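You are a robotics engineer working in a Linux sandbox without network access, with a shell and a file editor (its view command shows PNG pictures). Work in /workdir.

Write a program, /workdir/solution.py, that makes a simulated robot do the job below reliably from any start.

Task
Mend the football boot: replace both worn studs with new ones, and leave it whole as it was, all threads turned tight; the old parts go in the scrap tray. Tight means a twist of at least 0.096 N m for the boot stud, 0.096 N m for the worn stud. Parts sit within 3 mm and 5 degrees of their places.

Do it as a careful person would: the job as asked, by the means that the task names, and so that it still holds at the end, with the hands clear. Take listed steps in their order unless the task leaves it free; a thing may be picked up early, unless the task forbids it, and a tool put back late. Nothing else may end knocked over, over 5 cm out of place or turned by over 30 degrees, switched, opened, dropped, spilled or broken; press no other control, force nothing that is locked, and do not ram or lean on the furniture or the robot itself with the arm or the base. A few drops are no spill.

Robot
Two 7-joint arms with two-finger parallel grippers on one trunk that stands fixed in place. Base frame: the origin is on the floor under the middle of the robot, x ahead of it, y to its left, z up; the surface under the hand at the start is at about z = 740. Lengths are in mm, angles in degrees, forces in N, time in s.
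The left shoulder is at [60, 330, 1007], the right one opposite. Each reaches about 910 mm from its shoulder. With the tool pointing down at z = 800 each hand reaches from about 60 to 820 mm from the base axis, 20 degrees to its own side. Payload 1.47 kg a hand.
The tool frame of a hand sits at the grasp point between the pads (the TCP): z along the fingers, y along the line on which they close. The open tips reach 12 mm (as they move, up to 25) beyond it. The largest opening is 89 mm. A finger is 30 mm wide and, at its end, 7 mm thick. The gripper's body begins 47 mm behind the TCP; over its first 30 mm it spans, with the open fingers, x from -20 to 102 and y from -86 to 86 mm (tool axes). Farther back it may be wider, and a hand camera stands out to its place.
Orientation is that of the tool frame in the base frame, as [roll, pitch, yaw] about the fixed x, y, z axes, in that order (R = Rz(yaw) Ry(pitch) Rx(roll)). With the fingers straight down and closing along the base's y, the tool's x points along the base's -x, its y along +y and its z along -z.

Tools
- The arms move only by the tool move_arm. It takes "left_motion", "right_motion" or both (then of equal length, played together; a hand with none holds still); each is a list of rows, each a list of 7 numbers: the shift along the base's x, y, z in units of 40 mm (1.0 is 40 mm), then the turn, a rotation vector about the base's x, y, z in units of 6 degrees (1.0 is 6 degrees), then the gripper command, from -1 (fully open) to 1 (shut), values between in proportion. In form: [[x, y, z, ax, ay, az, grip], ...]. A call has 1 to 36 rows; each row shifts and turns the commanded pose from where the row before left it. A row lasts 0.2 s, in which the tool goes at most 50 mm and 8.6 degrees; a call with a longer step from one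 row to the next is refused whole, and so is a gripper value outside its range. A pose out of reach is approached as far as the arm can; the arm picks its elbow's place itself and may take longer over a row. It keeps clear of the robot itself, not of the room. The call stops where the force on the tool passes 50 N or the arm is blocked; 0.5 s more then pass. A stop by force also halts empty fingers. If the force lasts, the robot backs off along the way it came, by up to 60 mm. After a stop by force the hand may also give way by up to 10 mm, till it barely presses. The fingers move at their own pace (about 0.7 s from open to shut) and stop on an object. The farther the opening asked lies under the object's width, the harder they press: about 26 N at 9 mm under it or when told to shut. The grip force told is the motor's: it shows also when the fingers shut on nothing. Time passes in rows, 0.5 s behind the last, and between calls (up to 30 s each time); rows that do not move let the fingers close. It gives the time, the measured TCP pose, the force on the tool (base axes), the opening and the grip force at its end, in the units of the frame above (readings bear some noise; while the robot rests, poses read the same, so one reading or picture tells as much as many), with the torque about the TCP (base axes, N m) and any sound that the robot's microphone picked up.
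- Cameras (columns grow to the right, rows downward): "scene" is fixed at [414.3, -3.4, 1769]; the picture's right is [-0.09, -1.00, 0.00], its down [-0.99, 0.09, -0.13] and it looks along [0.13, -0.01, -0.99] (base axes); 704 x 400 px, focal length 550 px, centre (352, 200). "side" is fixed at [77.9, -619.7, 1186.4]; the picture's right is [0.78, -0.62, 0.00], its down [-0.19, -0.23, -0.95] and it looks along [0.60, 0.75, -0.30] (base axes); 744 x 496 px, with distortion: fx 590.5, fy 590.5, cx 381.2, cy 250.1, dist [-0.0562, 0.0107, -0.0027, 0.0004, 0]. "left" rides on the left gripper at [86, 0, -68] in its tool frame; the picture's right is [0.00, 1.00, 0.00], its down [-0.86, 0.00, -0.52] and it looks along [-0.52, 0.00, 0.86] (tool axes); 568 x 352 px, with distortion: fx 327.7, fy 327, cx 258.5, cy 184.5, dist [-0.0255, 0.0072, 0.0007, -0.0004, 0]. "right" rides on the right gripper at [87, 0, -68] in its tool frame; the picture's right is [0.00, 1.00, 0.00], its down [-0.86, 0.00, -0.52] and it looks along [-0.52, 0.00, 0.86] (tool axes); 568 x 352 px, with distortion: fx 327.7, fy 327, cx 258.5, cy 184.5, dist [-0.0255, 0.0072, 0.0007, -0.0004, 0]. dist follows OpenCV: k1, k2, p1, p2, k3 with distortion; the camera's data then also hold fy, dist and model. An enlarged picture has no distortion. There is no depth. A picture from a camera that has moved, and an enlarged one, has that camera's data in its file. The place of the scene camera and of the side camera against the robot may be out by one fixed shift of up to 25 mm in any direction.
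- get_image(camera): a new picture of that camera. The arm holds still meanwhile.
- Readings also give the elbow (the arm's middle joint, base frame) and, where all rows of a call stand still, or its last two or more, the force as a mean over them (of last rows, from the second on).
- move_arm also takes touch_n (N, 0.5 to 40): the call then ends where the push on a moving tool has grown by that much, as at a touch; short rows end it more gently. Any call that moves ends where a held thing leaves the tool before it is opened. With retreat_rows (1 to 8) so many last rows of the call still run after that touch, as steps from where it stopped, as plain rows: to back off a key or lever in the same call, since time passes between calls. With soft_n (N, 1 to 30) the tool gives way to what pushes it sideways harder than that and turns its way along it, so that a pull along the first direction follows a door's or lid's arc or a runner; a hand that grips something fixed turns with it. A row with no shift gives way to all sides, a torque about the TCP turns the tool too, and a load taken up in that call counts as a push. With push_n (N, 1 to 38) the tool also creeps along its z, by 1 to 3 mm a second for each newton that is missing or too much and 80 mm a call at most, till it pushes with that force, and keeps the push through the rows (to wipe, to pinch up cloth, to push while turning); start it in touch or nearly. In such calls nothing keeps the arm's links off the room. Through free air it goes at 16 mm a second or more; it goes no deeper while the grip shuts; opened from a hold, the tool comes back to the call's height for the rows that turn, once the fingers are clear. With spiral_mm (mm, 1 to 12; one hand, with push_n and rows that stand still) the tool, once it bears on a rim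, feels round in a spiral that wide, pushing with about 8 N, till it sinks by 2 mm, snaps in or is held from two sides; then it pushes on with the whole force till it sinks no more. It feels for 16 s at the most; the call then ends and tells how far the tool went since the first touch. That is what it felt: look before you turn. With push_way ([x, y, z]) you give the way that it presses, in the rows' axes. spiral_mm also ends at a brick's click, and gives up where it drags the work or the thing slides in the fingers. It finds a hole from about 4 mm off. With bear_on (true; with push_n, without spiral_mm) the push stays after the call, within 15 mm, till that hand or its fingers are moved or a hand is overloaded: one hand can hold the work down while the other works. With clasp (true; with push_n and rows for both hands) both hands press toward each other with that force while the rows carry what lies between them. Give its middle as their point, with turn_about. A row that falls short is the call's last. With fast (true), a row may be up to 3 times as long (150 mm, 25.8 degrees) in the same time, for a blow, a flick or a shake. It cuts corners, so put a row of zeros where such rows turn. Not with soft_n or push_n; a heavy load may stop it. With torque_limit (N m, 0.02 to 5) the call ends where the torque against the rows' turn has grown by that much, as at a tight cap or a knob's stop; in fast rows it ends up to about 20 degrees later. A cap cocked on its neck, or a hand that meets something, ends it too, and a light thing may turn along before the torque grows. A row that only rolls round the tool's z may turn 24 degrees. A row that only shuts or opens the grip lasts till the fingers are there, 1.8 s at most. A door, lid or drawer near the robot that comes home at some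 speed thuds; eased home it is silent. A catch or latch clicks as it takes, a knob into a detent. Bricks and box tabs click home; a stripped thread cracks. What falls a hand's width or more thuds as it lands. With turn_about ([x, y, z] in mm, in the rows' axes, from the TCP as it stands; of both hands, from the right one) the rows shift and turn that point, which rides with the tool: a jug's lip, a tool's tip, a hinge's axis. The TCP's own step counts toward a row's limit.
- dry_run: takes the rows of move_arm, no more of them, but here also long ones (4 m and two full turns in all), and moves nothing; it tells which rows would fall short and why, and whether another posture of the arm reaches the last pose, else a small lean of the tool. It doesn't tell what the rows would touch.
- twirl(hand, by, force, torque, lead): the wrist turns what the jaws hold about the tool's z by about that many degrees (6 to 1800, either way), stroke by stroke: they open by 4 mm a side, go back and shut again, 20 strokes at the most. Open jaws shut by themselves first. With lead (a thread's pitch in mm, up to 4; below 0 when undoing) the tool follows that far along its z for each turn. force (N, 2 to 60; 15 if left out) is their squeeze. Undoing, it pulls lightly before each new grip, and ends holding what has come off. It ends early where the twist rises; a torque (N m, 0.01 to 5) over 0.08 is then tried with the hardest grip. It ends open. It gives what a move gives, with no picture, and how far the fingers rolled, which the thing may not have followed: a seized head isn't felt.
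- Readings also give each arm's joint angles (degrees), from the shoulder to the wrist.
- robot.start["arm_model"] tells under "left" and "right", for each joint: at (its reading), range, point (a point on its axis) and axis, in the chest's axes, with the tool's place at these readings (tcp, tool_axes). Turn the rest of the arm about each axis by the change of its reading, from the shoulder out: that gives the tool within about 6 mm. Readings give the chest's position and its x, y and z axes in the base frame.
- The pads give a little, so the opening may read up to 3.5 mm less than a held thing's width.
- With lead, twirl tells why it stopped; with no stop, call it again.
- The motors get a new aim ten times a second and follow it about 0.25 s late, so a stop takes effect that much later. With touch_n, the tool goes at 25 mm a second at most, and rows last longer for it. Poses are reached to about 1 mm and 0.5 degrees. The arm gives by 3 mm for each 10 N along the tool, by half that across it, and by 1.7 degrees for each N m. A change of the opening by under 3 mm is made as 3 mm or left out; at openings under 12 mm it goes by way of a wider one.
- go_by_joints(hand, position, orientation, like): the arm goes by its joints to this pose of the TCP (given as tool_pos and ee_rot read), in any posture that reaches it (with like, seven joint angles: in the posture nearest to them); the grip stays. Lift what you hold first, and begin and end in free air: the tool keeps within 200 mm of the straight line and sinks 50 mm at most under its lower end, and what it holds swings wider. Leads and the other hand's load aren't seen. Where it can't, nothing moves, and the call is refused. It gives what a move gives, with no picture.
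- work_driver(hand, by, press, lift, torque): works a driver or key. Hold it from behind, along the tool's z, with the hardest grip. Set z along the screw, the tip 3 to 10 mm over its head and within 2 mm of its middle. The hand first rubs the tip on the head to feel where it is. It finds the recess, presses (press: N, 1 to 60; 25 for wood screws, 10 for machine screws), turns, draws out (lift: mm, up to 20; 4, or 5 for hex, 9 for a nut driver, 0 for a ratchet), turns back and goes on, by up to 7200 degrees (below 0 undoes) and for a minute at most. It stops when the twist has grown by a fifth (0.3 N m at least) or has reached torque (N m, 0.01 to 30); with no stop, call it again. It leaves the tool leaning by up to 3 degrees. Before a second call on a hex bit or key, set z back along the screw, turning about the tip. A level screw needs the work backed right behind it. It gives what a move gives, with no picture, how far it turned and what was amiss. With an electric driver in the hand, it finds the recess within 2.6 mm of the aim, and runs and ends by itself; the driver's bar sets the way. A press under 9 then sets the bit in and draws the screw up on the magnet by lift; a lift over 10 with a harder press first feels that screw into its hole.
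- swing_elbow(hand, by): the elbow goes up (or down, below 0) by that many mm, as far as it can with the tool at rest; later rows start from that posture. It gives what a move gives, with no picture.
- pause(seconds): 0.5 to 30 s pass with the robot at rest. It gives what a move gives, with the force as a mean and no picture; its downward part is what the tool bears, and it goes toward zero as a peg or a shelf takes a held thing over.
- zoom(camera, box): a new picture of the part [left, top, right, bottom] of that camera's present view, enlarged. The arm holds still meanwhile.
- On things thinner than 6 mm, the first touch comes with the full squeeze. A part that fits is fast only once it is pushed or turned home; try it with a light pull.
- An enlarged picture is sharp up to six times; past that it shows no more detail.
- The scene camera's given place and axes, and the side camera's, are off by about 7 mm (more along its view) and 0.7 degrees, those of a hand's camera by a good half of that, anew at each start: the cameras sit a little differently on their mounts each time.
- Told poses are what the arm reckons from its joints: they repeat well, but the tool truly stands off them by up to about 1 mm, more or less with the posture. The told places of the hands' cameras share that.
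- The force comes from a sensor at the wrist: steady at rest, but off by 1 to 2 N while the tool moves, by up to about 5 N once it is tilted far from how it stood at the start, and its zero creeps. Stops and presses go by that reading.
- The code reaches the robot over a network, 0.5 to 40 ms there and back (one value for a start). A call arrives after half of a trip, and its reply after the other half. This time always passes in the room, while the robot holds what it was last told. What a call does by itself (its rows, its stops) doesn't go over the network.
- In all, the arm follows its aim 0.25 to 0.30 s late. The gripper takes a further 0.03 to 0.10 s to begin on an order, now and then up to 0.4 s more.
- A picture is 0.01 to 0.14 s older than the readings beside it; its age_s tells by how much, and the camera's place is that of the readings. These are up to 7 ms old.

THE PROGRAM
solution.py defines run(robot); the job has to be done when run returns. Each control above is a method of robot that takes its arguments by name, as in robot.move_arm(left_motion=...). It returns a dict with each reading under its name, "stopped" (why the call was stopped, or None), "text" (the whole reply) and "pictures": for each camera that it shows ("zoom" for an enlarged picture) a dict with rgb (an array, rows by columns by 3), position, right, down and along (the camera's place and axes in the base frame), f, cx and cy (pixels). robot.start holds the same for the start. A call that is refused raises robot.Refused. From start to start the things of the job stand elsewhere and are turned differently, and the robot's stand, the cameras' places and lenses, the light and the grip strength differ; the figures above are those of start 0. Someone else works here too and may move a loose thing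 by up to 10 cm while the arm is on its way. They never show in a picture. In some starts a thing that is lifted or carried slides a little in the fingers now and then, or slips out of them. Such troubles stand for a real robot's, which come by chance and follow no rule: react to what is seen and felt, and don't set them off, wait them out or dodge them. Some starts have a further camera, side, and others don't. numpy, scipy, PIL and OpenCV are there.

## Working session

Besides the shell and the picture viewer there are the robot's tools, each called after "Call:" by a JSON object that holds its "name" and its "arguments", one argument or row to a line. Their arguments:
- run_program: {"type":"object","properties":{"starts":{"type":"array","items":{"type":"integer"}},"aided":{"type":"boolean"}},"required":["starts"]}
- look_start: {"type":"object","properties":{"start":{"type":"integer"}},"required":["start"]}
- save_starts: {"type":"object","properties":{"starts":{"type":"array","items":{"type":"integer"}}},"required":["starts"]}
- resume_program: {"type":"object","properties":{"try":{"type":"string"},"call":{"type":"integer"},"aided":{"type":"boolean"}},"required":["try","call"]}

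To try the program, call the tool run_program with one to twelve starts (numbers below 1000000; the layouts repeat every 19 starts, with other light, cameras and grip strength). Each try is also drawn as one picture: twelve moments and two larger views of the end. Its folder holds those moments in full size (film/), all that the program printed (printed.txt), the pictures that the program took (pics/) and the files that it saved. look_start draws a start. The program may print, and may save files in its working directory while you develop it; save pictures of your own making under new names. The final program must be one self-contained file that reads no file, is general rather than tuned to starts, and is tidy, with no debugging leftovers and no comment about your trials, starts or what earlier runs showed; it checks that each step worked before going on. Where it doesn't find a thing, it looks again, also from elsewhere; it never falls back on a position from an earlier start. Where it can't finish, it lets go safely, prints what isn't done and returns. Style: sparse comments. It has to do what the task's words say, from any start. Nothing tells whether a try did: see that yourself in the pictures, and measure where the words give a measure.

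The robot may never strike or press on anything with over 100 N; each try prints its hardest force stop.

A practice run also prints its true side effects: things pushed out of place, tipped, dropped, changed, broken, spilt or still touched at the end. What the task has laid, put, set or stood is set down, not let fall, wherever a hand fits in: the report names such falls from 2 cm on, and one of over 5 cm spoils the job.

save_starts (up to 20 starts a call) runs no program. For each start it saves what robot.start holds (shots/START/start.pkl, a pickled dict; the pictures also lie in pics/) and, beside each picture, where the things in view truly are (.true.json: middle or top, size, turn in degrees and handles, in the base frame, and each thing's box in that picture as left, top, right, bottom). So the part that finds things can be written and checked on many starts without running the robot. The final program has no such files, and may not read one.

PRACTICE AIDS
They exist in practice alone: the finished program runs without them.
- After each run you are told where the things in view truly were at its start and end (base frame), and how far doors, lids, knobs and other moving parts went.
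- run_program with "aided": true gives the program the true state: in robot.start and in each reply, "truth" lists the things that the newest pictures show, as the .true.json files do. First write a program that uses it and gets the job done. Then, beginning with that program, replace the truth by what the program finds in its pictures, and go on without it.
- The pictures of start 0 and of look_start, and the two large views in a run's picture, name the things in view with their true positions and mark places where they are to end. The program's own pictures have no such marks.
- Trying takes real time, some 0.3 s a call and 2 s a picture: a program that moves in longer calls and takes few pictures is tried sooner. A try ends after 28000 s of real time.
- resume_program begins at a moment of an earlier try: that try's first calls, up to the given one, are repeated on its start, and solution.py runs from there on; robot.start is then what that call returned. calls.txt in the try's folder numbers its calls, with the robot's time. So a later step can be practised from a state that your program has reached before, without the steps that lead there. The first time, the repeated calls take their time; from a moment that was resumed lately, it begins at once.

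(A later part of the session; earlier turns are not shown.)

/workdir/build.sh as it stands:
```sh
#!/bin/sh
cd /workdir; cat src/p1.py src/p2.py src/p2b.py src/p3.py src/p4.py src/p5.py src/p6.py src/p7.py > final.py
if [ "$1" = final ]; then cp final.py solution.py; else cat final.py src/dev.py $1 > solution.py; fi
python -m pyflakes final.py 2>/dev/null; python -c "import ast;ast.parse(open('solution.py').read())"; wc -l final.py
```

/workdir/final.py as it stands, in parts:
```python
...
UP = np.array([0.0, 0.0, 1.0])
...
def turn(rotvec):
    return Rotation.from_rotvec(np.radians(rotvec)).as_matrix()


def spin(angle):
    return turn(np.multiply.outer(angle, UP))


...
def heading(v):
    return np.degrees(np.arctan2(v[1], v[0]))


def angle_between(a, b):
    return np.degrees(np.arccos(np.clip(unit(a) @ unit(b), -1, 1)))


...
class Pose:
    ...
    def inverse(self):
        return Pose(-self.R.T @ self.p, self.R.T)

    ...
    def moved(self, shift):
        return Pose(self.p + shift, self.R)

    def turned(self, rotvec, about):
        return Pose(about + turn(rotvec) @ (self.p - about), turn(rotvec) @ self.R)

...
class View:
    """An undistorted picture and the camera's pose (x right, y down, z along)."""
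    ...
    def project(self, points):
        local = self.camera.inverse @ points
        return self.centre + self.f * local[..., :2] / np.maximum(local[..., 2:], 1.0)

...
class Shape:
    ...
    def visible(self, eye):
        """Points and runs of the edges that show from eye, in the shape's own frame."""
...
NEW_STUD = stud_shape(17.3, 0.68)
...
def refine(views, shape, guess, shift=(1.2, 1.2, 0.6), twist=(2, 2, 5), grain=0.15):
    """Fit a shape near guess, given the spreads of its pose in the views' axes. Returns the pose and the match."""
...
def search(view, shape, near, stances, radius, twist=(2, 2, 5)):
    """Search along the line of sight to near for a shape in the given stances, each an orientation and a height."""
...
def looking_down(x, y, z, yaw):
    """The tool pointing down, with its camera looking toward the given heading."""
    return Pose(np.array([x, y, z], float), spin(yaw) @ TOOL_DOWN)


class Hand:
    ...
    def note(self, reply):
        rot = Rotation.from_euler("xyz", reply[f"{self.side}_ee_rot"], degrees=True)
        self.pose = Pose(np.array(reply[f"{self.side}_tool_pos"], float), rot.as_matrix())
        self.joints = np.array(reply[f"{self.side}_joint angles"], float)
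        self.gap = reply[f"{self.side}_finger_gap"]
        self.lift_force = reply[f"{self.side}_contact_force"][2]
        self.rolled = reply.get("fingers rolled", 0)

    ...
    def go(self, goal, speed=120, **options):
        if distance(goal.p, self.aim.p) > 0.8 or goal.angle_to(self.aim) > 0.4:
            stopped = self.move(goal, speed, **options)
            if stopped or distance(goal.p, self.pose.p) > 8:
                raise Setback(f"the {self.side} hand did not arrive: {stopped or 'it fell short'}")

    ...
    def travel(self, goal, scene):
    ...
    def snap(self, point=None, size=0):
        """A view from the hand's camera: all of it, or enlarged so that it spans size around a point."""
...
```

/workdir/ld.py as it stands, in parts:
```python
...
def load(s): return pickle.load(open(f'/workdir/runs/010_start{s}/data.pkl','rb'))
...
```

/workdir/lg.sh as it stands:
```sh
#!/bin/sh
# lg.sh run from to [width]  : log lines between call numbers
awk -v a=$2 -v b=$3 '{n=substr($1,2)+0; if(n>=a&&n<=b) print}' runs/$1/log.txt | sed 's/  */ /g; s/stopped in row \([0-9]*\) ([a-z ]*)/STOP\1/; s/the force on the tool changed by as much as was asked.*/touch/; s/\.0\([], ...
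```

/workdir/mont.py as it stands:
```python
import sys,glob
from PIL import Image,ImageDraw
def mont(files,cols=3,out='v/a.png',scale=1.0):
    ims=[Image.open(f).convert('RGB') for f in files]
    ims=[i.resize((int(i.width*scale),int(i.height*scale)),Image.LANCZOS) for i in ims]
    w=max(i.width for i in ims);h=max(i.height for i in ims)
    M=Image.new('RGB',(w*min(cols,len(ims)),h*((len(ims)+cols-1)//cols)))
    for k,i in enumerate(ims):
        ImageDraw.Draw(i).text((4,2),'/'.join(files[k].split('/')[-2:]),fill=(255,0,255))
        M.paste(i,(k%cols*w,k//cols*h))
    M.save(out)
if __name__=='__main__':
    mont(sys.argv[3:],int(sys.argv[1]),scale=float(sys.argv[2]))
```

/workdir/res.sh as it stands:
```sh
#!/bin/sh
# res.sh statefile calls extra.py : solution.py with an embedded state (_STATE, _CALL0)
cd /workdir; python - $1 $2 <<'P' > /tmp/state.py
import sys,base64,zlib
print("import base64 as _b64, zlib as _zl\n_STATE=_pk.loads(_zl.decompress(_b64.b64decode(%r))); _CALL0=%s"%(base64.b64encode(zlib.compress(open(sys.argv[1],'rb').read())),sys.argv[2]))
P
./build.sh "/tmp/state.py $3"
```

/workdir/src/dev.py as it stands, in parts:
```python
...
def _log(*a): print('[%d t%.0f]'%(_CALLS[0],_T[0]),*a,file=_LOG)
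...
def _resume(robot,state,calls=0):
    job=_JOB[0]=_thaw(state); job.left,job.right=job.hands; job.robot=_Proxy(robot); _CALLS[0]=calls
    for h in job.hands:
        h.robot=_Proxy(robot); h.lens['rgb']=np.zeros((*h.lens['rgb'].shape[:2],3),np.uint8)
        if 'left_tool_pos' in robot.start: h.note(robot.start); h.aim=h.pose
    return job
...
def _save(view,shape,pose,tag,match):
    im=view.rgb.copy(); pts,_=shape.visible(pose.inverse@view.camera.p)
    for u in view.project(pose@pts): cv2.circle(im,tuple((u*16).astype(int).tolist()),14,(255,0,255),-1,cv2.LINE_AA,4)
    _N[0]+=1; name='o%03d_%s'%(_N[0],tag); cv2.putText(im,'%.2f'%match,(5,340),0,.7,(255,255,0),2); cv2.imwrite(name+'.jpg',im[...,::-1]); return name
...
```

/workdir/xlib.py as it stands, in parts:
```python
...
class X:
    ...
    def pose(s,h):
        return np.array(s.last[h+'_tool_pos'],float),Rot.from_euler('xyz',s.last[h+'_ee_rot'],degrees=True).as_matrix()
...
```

```bash
cd /workdir && ./lg.sh 018_start31 345 356 220 | grep -v search; ls runs/018_start31/s*.pkl | tr '\n' ' '; for s in 19 20 21 23 27 30 31 34 28; do echo $s $(grep -h "grip o" runs/018_start$s/log.txt | grep -E "tilt 17" | sed -E 's/.*grip o[0-9]+_grip \(([^|]*)\|.*-> \(([^|]*)\|tilt ([0-9.]*).*/[\2 t\3]/' | head -8); done; grep -h finger_force runs/018_start31/printed.txt | head -2
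cat > x2.py <<'E'

def run(robot):
    job=_resume(robot,_STATE,_CALL0); h=job.left; sc=job.scene
    def look():
        v=h.snap(h.pose@h.held.middle,50); v.camera=h.mount
        g=h.held.pose
        fits=[refine([v],NEW_STUD,g.turned(g.axis*r,g.p).moved([0,0,z]),(1,.3,1.2),(5,3,1.5)) for r in (-20,0,20) for z in (0,3)]
        p,m=max(fits,key=lambda f:f[1]); h.held.pose=p
        _log('  look',_save(v,NEW_STUD,p,'grip',m),p.p.round(1),'tilt %.1f roll %.1f'%(angle_between(p.axis,UP),(np.degrees(np.arctan2(p.R[1,0],p.R[2,0]))+30)%60-30),'m %.2f'%m)
    for i in range(6):
        r=h.robot.pause(seconds=3); h.note(r); _log('gap',h.gap,r['left_finger_force']); look()
    for i in range(4):
        h.go(h.pose.moved(UP*(60 if i%2==0 else -60))); look()
    for i in range(6):
        p=looking_down(453,1,996,100) if i%2==0 else looking_down(500,25,830,7)
        h.travel(p,sc); look()
E
./res.sh runs/018_start31/s352.pkl 352 x2.py
```

```text
[345 t925] plan left (500.6 24.8 766.3|tilt 180.0 hd 0 x -173) gap 32 cost 1.9 fits True grip (-13.0 0.0 18.0|tilt 90.0 hd 0 x -83) 1.7s
[346 t928] move_ l [503.2,25,801.5] e [0.3,0.1,-0.1] g 30.0 F [-0.2,0,0.2] q [35,25,0,112,1,42,-139] 
[347 t928] move_ l [499.9,25,788.5] e [-0.7,0.2,0.2] g 30.0 F [0,0,0.1] q [35,26,0,113,1,40,-139] 
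[348 t930] move_ l [500.3,25.1,765.7] e [-0.3,0.3,-0.6] g 30.0 F [0,0.2,0.2] q [35,29,0,113,0,37,-139] {'touch_n': 6} 
[349 t931] move_ l [500.3,25.1,765.8] e [-0.3,0.3,-0.5] g 19.6 F [0.1,0.2,0.5] q [35,29,0,113,0,37,-139] 
[350 t933] move_ l [500,25.4,775.7] e [-0.3,0.3,-0.1] g 19.6 F [-0.1,0.2,0] q [34,28,0,113,0,38,-139] {'touch_n': 14} 
[351 t934] move_ l [499.8,25.7,800.8] e [-0.2,0.2,0.1] g 19.6 F [-0.1,0.2,-0.3] q [34,25,0,113,0,42,-138] 
[352 t934] grip o079_grip (-13.2 -0.0 17.5|tilt 90.0 hd 0 x 89) -> (-12.9 -0.0 17.5|tilt 89.2 hd 0 x 172) m 0.77 
[352 t934] > insert left 0
[353 t936] move_ l [499.3,26.3,830] e [-0.5,0.4,0] g 19.6 F [0.1,0.2,-0.1] q [34,22,1,112,0,46,-138] 
[354 t940] go_by l [452.9,1,996.4] e [-0.1,-0.8,0.4] g 18.8 F [0,0.4,0] q [42,7,-2,103,0,70,40] [2,0,-2,0,0,0,0] 
[355 t944] move_ l [528.3,1.8,995.9] e [0.3,-0.1,-0.1] g 0.0 F [1,2.3,-0.1] q [45,9,8,134,-122,71,149] STOP16: the held thing left the tool; the commanded pose is now the measured one heard: thud
[356 t945] move_ l [528.4,2,995.8] e [0.1,0.2,-0.1] g 30.0 F [1.1,2.2,0] q [45,9,8,134,-122,71,149] 
[356 t945] ! SETBACK in insert a stud slipped from the left hand
[356 t945] ! SETBACK in fetch_new a stud slipped from the left hand
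[356 t945] ! SETBACK in next_step a stud slipped from the left hand
runs/018_start31/s121.pkl runs/018_start31/s138.pkl runs/018_start31/s171.pkl runs/018_start31/s200.pkl runs/018_start31/s215.pkl runs/018_start31/s242.pkl runs/018_start31/s259.pkl runs/018_start31/s279.pkl runs/018_start31/s315.pkl runs/018_start31/s333.pkl runs/018_start31/s352.pkl runs/018_start31/s370.pkl runs/018_start31/s391.pkl runs/018_start31/s420.pkl runs/018_start31/s437.pkl runs/018_start31/s44.pkl runs/018_start31/s465.pkl runs/018_start31/s481.pkl runs/018_start31/s512.pkl runs/018_start31/s530.pkl runs/018_start31/s561.pkl runs/018_start31/s82.pkl 19 [-1.3 0.0 29.6 t177.8] [-1.0 0.1 29.4 t178.3] [-1.7 -0.0 27.9 t178.1] [-1.1 0.0 27.4 t178.7]
20 [-0.8 0.4 28.7 t178.6] [-1.8 0.4 31.6 t178.1] [-2.1 0.0 29.1 t177.6] [-1.8 0.0 28.8 t178.0] [-1.3 0.0 25.2 t178.6] [-0.8 -0.1 26.2 t179.9] [0.2 -0.2 26.9 t178.9] [0.1 -0.3 27.2 t178.6]
21 [-1.9 -0.0 28.5 t179.1] [-1.6 0.2 28.1 t179.0] [-2.3 0.1 28.8 t179.7] [-2.0 0.1 28.1 t178.4] [-0.4 0.2 25.8 t178.6] [-0.6 0.2 28.3 t177.9]
23 [-0.8 0.0 28.8 t178.2] [0.0 0.1 29.3 t178.4] [-2.0 0.0 28.1 t178.5] [-2.0 0.1 30.3 t177.9]
27 [-1.3 -0.3 29.4 t178.8] [-1.3 -0.2 30.8 t177.3] [-2.1 -0.3 28.4 t178.7] [-1.4 -0.3 30.2 t178.7] [10.1 -0.1 24.7 t171.8] [10.3 -0.1 24.5 t171.6]
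30 [-1.8 0.1 27.8 t178.3] [-1.2 0.1 29.4 t178.2] [-1.7 0.3 28.0 t178.9] [-1.4 0.4 27.7 t178.5] [-1.4 -0.0 24.9 t178.1] [-0.5 0.1 24.2 t178.9] [-0.2 0.2 26.2 t177.5] [-0.6 0.2 26.5 t177.5]
31 [-1.6 0.0 28.8 t177.7] [-1.0 0.1 28.4 t179.2] [-1.4 -0.1 28.6 t178.5] [-1.1 0.0 28.4 t179.1] [-0.3 -0.2 26.3 t178.0] [-0.7 -0.2 26.9 t178.4]
34 [-1.4 0.1 27.9 t178.8] [-1.1 0.0 27.5 t178.7] [-1.6 0.1 27.8 t178.8] [-1.2 -0.0 27.6 t179.5] [-0.2 -0.0 24.4 t179.4] [-0.4 0.0 24.4 t178.6]
28 [-1.7 -0.2 28.9 t178.4] [-1.6 -0.1 28.7 t178.1] [-1.8 -0.1 28.0 t177.8] [-1.3 -0.2 27.9 t178.9] [-1.0 -0.0 24.9 t179.2] [-1.4 -0.1 24.9 t178.3]
1436 final.py
```

Call:
{"name": "resume_program", "arguments": {
  "try": "018_start31",
  "call": 352
}}

```text
start 31: the program crashed; ended at 969 s after 25 calls; force stops 0; side effects: none; picture: runs/019_start31/film.png
truly, at the start (base frame, mm): boot stud middle [576.0, -290.0, 764.0], turned 89.0 degrees; boot stud middle [629.0, 48.0, 899.0], turned -90.0 degrees; boot stud middle [577.0, -77.0, 899.0], turned -90.0 degrees; boot stud middle [525.0, -307.0, 748.0], turned -87.0 degrees; boot stud middle [584.0, -133.0, 899.0], turned -90.0 degrees; boot stud middle [640.0, -133.0, 899.0], turned -90.0 degrees; worn stud middle [586.0, 48.0, 896.0], turned -90.0 degrees; worn stud middle [639.0, -77.0, 896.0], turned -90.0 degrees; scrap tray top [657.0, 222.0, 744.0], turned -80.0 degrees; football boot middle [608.0, -49.0, 816.0], turned -90.0 degrees; stud block middle [606.0, -291.0, 749.0], turned -91.0 degrees
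truly, at the end (base frame, mm): boot stud middle [639.0, -77.0, 899.0], turned -179.0 degrees; boot stud middle [629.0, 48.0, 899.0], turned -90.0 degrees; boot stud middle [577.0, -77.0, 899.0], turned -90.0 degrees; boot stud middle [423.0, -93.0, 750.0], turned -24.0 degrees; boot stud middle [584.0, -133.0, 899.0], turned -90.0 degrees; boot stud middle [640.0, -133.0, 899.0], turned -90.0 degrees; worn stud middle [640.0, 217.0, 753.0], turned -101.0 degrees; worn stud middle [681.0, 226.0, 753.0], turned -110.0 degrees; scrap tray top [658.0, 221.0, 744.0], turned -80.0 degrees; football boot middle [608.0, -49.0, 816.0], turned -90.0 degrees; scrap tray middle [658.0, 221.0, 752.0], turned -80.0 degrees; stud block middle [606.0, -291.0, 749.0], turned -91.0 degrees; boot stud leaflet middle [880.0, 61.0, 873.0], turned -91.0 degrees
Traceback (most recent call last):
  File "solution.py", line 1562, in run
    h.travel(p,sc); look()
    ~~~~~~~~^^^^^^
  File "solution.py", line 799, in travel
    stopped = self.call("go_by_joints", hand=self.side, position=pose.p.tolist(), like=joints.tolist(),
  File "solution.py", line 721, in call
    raise Setback(f"a stud slipped from the {self.side} hand")
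<run_path>.Setback: a stud slipped from the left hand
```

```bash
cd /workdir; ./lg.sh 019_start31 0 999 200 | sed 's/ q \[[^]]*\]//; s/move_ //; s/ e \[[^]]*\]//' | grep -v pause
```

```text
[353 t938] gap 19.6 28.3
[354 t938] look o001_grip [-12.8 -0. 17.4] tilt 89.5 roll -0.3 m 0.78
[355 t941] gap 19.6 28.1
[356 t941] look o002_grip [-12.9 0. 17.5] tilt 89.5 roll -0.2 m 0.77
[357 t945] gap 19.6 27.9
[358 t945] look o003_grip [-12.8 0. 17.5] tilt 89.7 roll -0.2 m 0.78
[359 t949] gap 19.6 27.8
[360 t949] look o004_grip [-12.8 0. 17.5] tilt 89.4 roll -0.1 m 0.77
[361 t953] gap 19.6 27.5
[362 t953] look o005_grip [-12.9 -0. 17.5] tilt 89.7 roll -0.2 m 0.78
[363 t956] gap 19.6 27.7
[364 t956] look o006_grip [-13.2 -0. 17.7] tilt 89.6 roll 0.0 m 0.78
[365 t958] l [500.1,25.7,860.9] g 19.6 F [0.1,0.1,0.1] 
[366 t958] look o007_grip [-12.6 -0. 17.3] tilt 89.7 roll -0.2 m 0.83
[367 t959] l [499.9,25.5,800.9] g 19.6 F [0.2,-0.1,0.1] 
[368 t959] look o008_grip [-12.7 0. 17.3] tilt 89.4 roll 0.0 m 0.77
[369 t961] l [499.5,24.8,861.5] g 19.6 F [-0.2,0.2,-0.5] 
[370 t961] look o009_grip [-12.7 -0. 17.3] tilt 89.4 roll 0.0 m 0.83
[371 t962] l [499.3,25.1,801.7] g 19.6 F [0,0.1,0.1] 
[372 t962] look o010_grip [-12.7 0.1 17.4] tilt 89.5 roll -0.0 m 0.77
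[373 t963] l [498.8,25.2,829.9] g 19.6 F [-0.1,0.3,-0.2] 
[374 t966] go_by l [452.8,0.8,995.9] g 16.7 F [-0.2,0.2,-0.1] [2,0,-2,0,0,0,0] 
[375 t966] look o011_grip [-13. -0.1 15.1] tilt 86.8 roll 28.6 m 0.68
[376 t968] go_by l [484,9.6,899.8] g 0.0 F [-1,-0.1,-2.9] [1,-6,2,-4,-1,11,44] stopped (left hand): the held thing left the tool; the commanded pose is now 
[377 t969] l [485.1,8.4,902.7] g 30.0 F [0.1,0,0] 
```

```bash
cd /workdir; grep -n "no longer" runs/018_start20/log.txt | head -1; awk '/SETBACK in pick_loose the stud is no longer/{c++} c<3' runs/018_start20/log.txt | grep -E "search|plan|SETBACK in pick" | tail -22 | sed 's/  */ /g' | cut -c1-150; echo; grep -B4 "SETBACK in pick_loose the stud is no longer" runs/018_start27/log.txt | grep -E "search|plan" | cut -c1-150;  grep -B8 "SETBACK in fetch_new neither" runs/018_start23/log.txt | head -9 | cut -c1-160; grep "= survey" runs/018_start23/log.txt | tail -1
```

```text
688:[559 t1313] ! SETBACK in pick_loose the stud is no longer where it was
[645 t1444] search o194_new (651.6 -190.7 894.9|tilt 91.0 hd 76 x -34) m 0.22 near [657.6, -185.0, 895.0] 
[646 t1444] search o195_new (631.3 -180.6 891.4|tilt 38.9 hd 125 x 133) m 0.24 near [632.2, -168.0, 895.0] 
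[647 t1444] search o196_new (261.6 -207.6 745.1|tilt 35.2 hd -178 x -174) m 0.41 near [248.0, -208.0, 749.0] 
[648 t1444] search o197_new (261.9 -103.9 745.3|tilt 35.5 hd 179 x 174) m 0.36 near [248.0, -112.0, 749.0] 
[649 t1444] search o198_new (613.5 -10.6 896.4|tilt 105.5 hd -6 x 173) m 0.35 near [621.3, -2.0, 895.0] 
[653 t1458] search o199_new (447.4 -68.9 748.4|tilt 89.5 hd 44 x -19) m 0.39 near [450.0, -72.0, 749.0] 
[654 t1458] search o200_new (267.3 124.3 745.3|tilt 36.2 hd -179 x 175) m 0.30 near [252.0, 122.0, 749.0] 
[655 t1458] search o201_new (251.1 -68.4 744.7|tilt 38.1 hd 175 x 170) m 0.28 near [256.0, -70.0, 749.0] 
[656 t1458] search o202_new (640.4 53.5 890.7|tilt 35.1 hd 130 x 138) m 0.42 near [626.1, 57.9, 895.0] 
[657 t1458] search o203_new (634.7 53.1 891.1|tilt 4.0 hd 36 x 3) m 0.36 near [624.9, 42.1, 895.0] 
[658 t1458] search o204_new (588.3 -82.0 749.2|tilt 94.6 hd -4 x -157) m 0.26 near [588.0, -92.0, 749.0] 
[662 t1469] search o205_new (667.4 -175.3 891.3|tilt 35.8 hd 173 x 170) m 0.30 near [656.2, -185.1, 895.0] 
[663 t1469] search o206_new (608.5 -173.1 894.8|tilt 92.2 hd 90 x -101) m 0.30 near [622.3, -165.7, 895.0] 
[664 t1469] search o207_new (403.4 -451.6 750.4|tilt 105.4 hd -2 x 178) m 0.03 near [406.0, -438.0, 749.0] 
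[665 t1469] search o208_new (403.3 -359.8 750.2|tilt 103.5 hd 2 x 178) m 0.05 near [410.0, -368.0, 749.0] 
[666 t1469] search o209_new (666.8 -175.6 891.1|tilt 37.2 hd 172 x 170) m 0.29 near [678.0, -176.6, 895.0] 
[667 t1469] search o210_new (487.5 -472.3 748.4|tilt 89.6 hd 93 x 161) m 0.04 near [476.0, -464.0, 749.0] 
[674 t1486] search o211_new (455.2 -59.7 750.8|tilt 109.4 hd -78 x 106) m 0.52 near [452.0, -66.0, 749.0] 
[674 t1486] plan left (458.6 -75.1 766.9|tilt 177.0 hd 102 x -78) gap 32 cost 5.0 fits True grip (-14.8 0.0 16.9|tilt 73.6 hd -0 x 176) 1.0s
[674 t1486] plan right (458.4 -74.2 767.5|tilt 180.0 hd 0 x -78) gap 32 cost 4.6 fits True grip (-14.8 0.0 16.7|tilt 70.6 hd -0 x 177) 0.8s
[674 t1486] plan right (458.4 -74.2 767.5|tilt 180.0 hd 0 x -78) gap 32 cost 4.6 fits True grip (-14.8 0.0 16.7|tilt 70.6 hd -0 x 177) 0.8s
[678 t1493] search o212_new (454.3 -61.3 750.5|tilt 107.0 hd -87 x 111) m 0.42 near [455.9, -63.0, 749.0] 

[182 t632]   search o039_new (600.2 -143.9 744.7|tilt 1.0 hd 113 x 30) m 0.45 near [601.4, -146.4, 749.0] 
[182 t632]   search o040_new (599.5 -148.3 763.3|tilt 43.9 hd -52 x -49) m 0.29 near [600.9, -161.4, 767.0] 
[263 t860] > find_loose 1
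[264 t862]     move_ l [572.3, 68.6, 1055.6] e [-0.2, -0.3, -0.1] g 31.9 F [0.2, -0.5, -0.1] q [25, 20, 2, 76, 0, 84, -153]    
[265 t864]     go_by l [469.3, 290.8, 1089.9] e [-0.7, 0.8, -0.1] g 31.9 F [0.5, -0.7, -0.2] q [6, -13, -1, 111, 0, 82, -155] [0, 0, -1, 0, 0, 0, 0]   
[266 t865]     go_by r [449.4, -168.5, 1099.6] e [-0.6, 1.5, -0.4] g 30.0 F [-0.7, 0.2, -0.8] q [22, -11, 0, 107, 0, 84, -158] [0, 0, 0, 0, 0, 0, 0]   
[267 t866]     move_ r [450.6, -171.2, 1100.1] e [0.6, -1.2, 0.1] g 30.0 F [-0.6, 0.4, -0.5] q [22, -11, 0, 106, 0, 84, -158]    
[269 t866]   search o054_new (591.4 -305.0 744.8|tilt 32.5 hd 145 x 144) m 0.60 near [594.0, -306.0, 749.0] 
[269 t866]   plan left None 5.5s
[269 t866]   plan right None 8.2s
[269 t866] ! SETBACK in fetch_new neither hand can grasp a new stud
[467 t1175] = survey boot 607 -2 0 tray 674 208 -0 block 600 -259 12 card 739 -114 -1
```

```bash
cd /workdir && python mont.py 3 0.75 runs/018_start20/o{199,211,212,196,202}_new.jpg runs/018_start27/o039_new.jpg runs/018_start23/o054_new.jpg $(ls runs/018_start23/o02[67]_new.jpg); grep -E "o02[67]_new" runs/018_start23/log.txt | cut -c1-140
```

```text
[147 t509]   search o026_new (591.8 -305.3 744.9|tilt 33.3 hd 148 x 147) m 0.61 near [594.0, -306.0, 749.0] 
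[148 t509]   search o027_new (629.6 -204.0 750.5|tilt 106.1 hd 96 x -83) m 0.64 near [630.0, -198.0, 749.0] 
```

View /workdir/v/a.png

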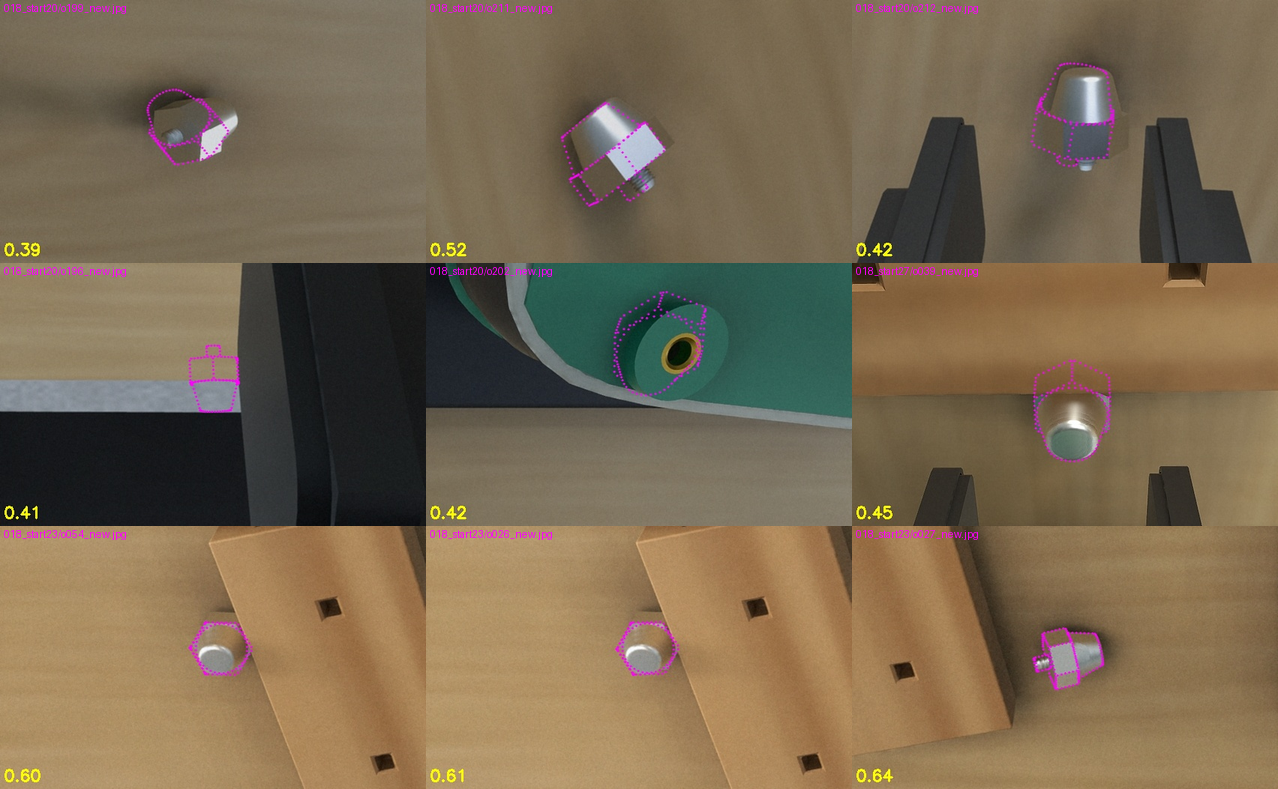

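```bash
cd /workdir && cat > t9.py <<'E'
import pickle,glob,sys,time,re
exec(open('final.py').read())
from ld import save
def lv(f):
    d=pickle.load(open(f,'rb')); im=cv2.imdecode(d[0],1)
    v=View(dict(rgb=im,f=d[3],cx=d[4][0]+.5,cy=d[4][1]+.5),Pose(d[1],d[2]),d[5]); return v,d
def fp(P): return '(%.1f %.1f %.1f tilt %.0f hd %.0f roll %.0f)'%(*P.p,angle_between(P.axis,UP),heading(P.axis),(np.degrees(np.arctan2(P.R[2,1],-P.R[2,0]))+15)%60-15)
def draw(view,shape,pose):
    im=view.rgb.copy(); pts,_=shape.visible(pose.inverse@view.camera.p)
    for u in view.project(pose@pts): cv2.circle(im,tuple((u*16).astype(int).tolist()),12,(255,0,255),-1,cv2.LINE_AA,4)
    return im
if __name__=='__main__':
    for n in (199,211,212):
        v,d=lv(f'runs/018_start20/o{n}_new.pkl')
        st=[(spin(y)@turn([0,114,0])@spin(30),752.2) for y in range(0,360,10)]
        p,m=search(v,NEW_STUD,d[6],st,12,(4,4,5)); print(fp(p),m)
E
python t9.py; grep -h "twirl" runs/018_start34/log.txt | sed -E 's/.*twirl (.) (\[[^]]*\]).*\{/\1 \2 {/' | cut -c1-190
```

```text
(451.0 -60.9 751.9 tilt 112 hd -77 roll 30) 0.6509644101651663
(453.4 -60.3 752.4 tilt 113 hd -77 roll 30) 0.6312251176401209
(450.8 -61.8 751.9 tilt 112 hd -78 roll 30) 0.5976094203995075
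l [587.6, 148.8, 922.4] {'by': -1080, 'lead': -0.8}  fingers rolled: -1031.0 / strokes: 7
l [587.6, 148.6, 924.2] {'by': -1080, 'lead': -0.8}  fingers rolled: -880.0 / strokes: 6
l [587.3, 149.1, 928.8] {'by': -1080, 'lead': -0.8} it has come off its thread and is still held fingers rolled: -180.0 / strokes: 2
l [639.7, 23.9, 921.5] {'by': -1080, 'lead': -0.8}  fingers rolled: -1021.0 / strokes: 7
l [639.9, 23.7, 923.5] {'by': -1080, 'lead': -0.8}  fingers rolled: -890.0 / strokes: 6
l [639.8, 23.8, 929.5] {'by': -1080, 'lead': -0.8} it has come off its thread and is still held fingers rolled: -180.0 / strokes: 2
l [640.1, 23.6, 922.3] {'by': 1080, 'lead': 0.8, 'torque': 0.2}  fingers rolled: 1070.0 / strokes: 7
l [640.2, 23.7, 918.6] {'by': 1080, 'lead': 0.8, 'torque': 0.2} the twist at the wrist rose to the torque asked for fingers rolled: 983.0 / strokes: 8
l [587.0, 148.7, 921.0] {'by': 1080, 'lead': 0.8, 'torque': 0.2}  fingers rolled: 1080.0 / strokes: 7
l [587.2, 149.2, 919.8] {'by': 1080, 'lead': 0.8, 'torque': 0.2} the twist at the wrist rose to the torque asked for fingers rolled: 976.0 / strokes: 8
```

```bash
cd /workdir && ls && cat build.sh && wc -l src/*.py
```

```text
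build.sh
e1.py
e2.py
e3.py
e4.py
e5.py
e6.py
e7.py
e8.py
final.py
ld.py
lg.sh
mkstate.py
mont.py
pics
pr.sh
res.sh
runs
shots
solution.py
src
start0
sub.py
summ.py
t1.py
t2.py
t3.py
t4.py
t5.py
t6.py
t7.py
t8.py
t9.py
tb.py
tc.py
tc2.py
tc3.py
tk.py
tv.py
v
x1.py
x2.py
xlib.py
#!/bin/sh
cd /workdir; cat src/p1.py src/p2.py src/p2b.py src/p3.py src/p4.py src/p5.py src/p6.py src/p7.py > final.py
if [ "$1" = final ]; then cp final.py solution.py; else cat final.py src/dev.py $1 > solution.py; fi
python -m pyflakes final.py 2>/dev/null; python -c "import ast;ast.parse(open('solution.py').read())"; wc -l final.py
  108 src/dev.py
  117 src/p1.py
  230 src/p2.py
   30 src/p2b.py
  101 src/p3.py
  133 src/p4.py
  219 src/p5.py
  148 src/p6.py
  458 src/p7.py
 1544 total
```

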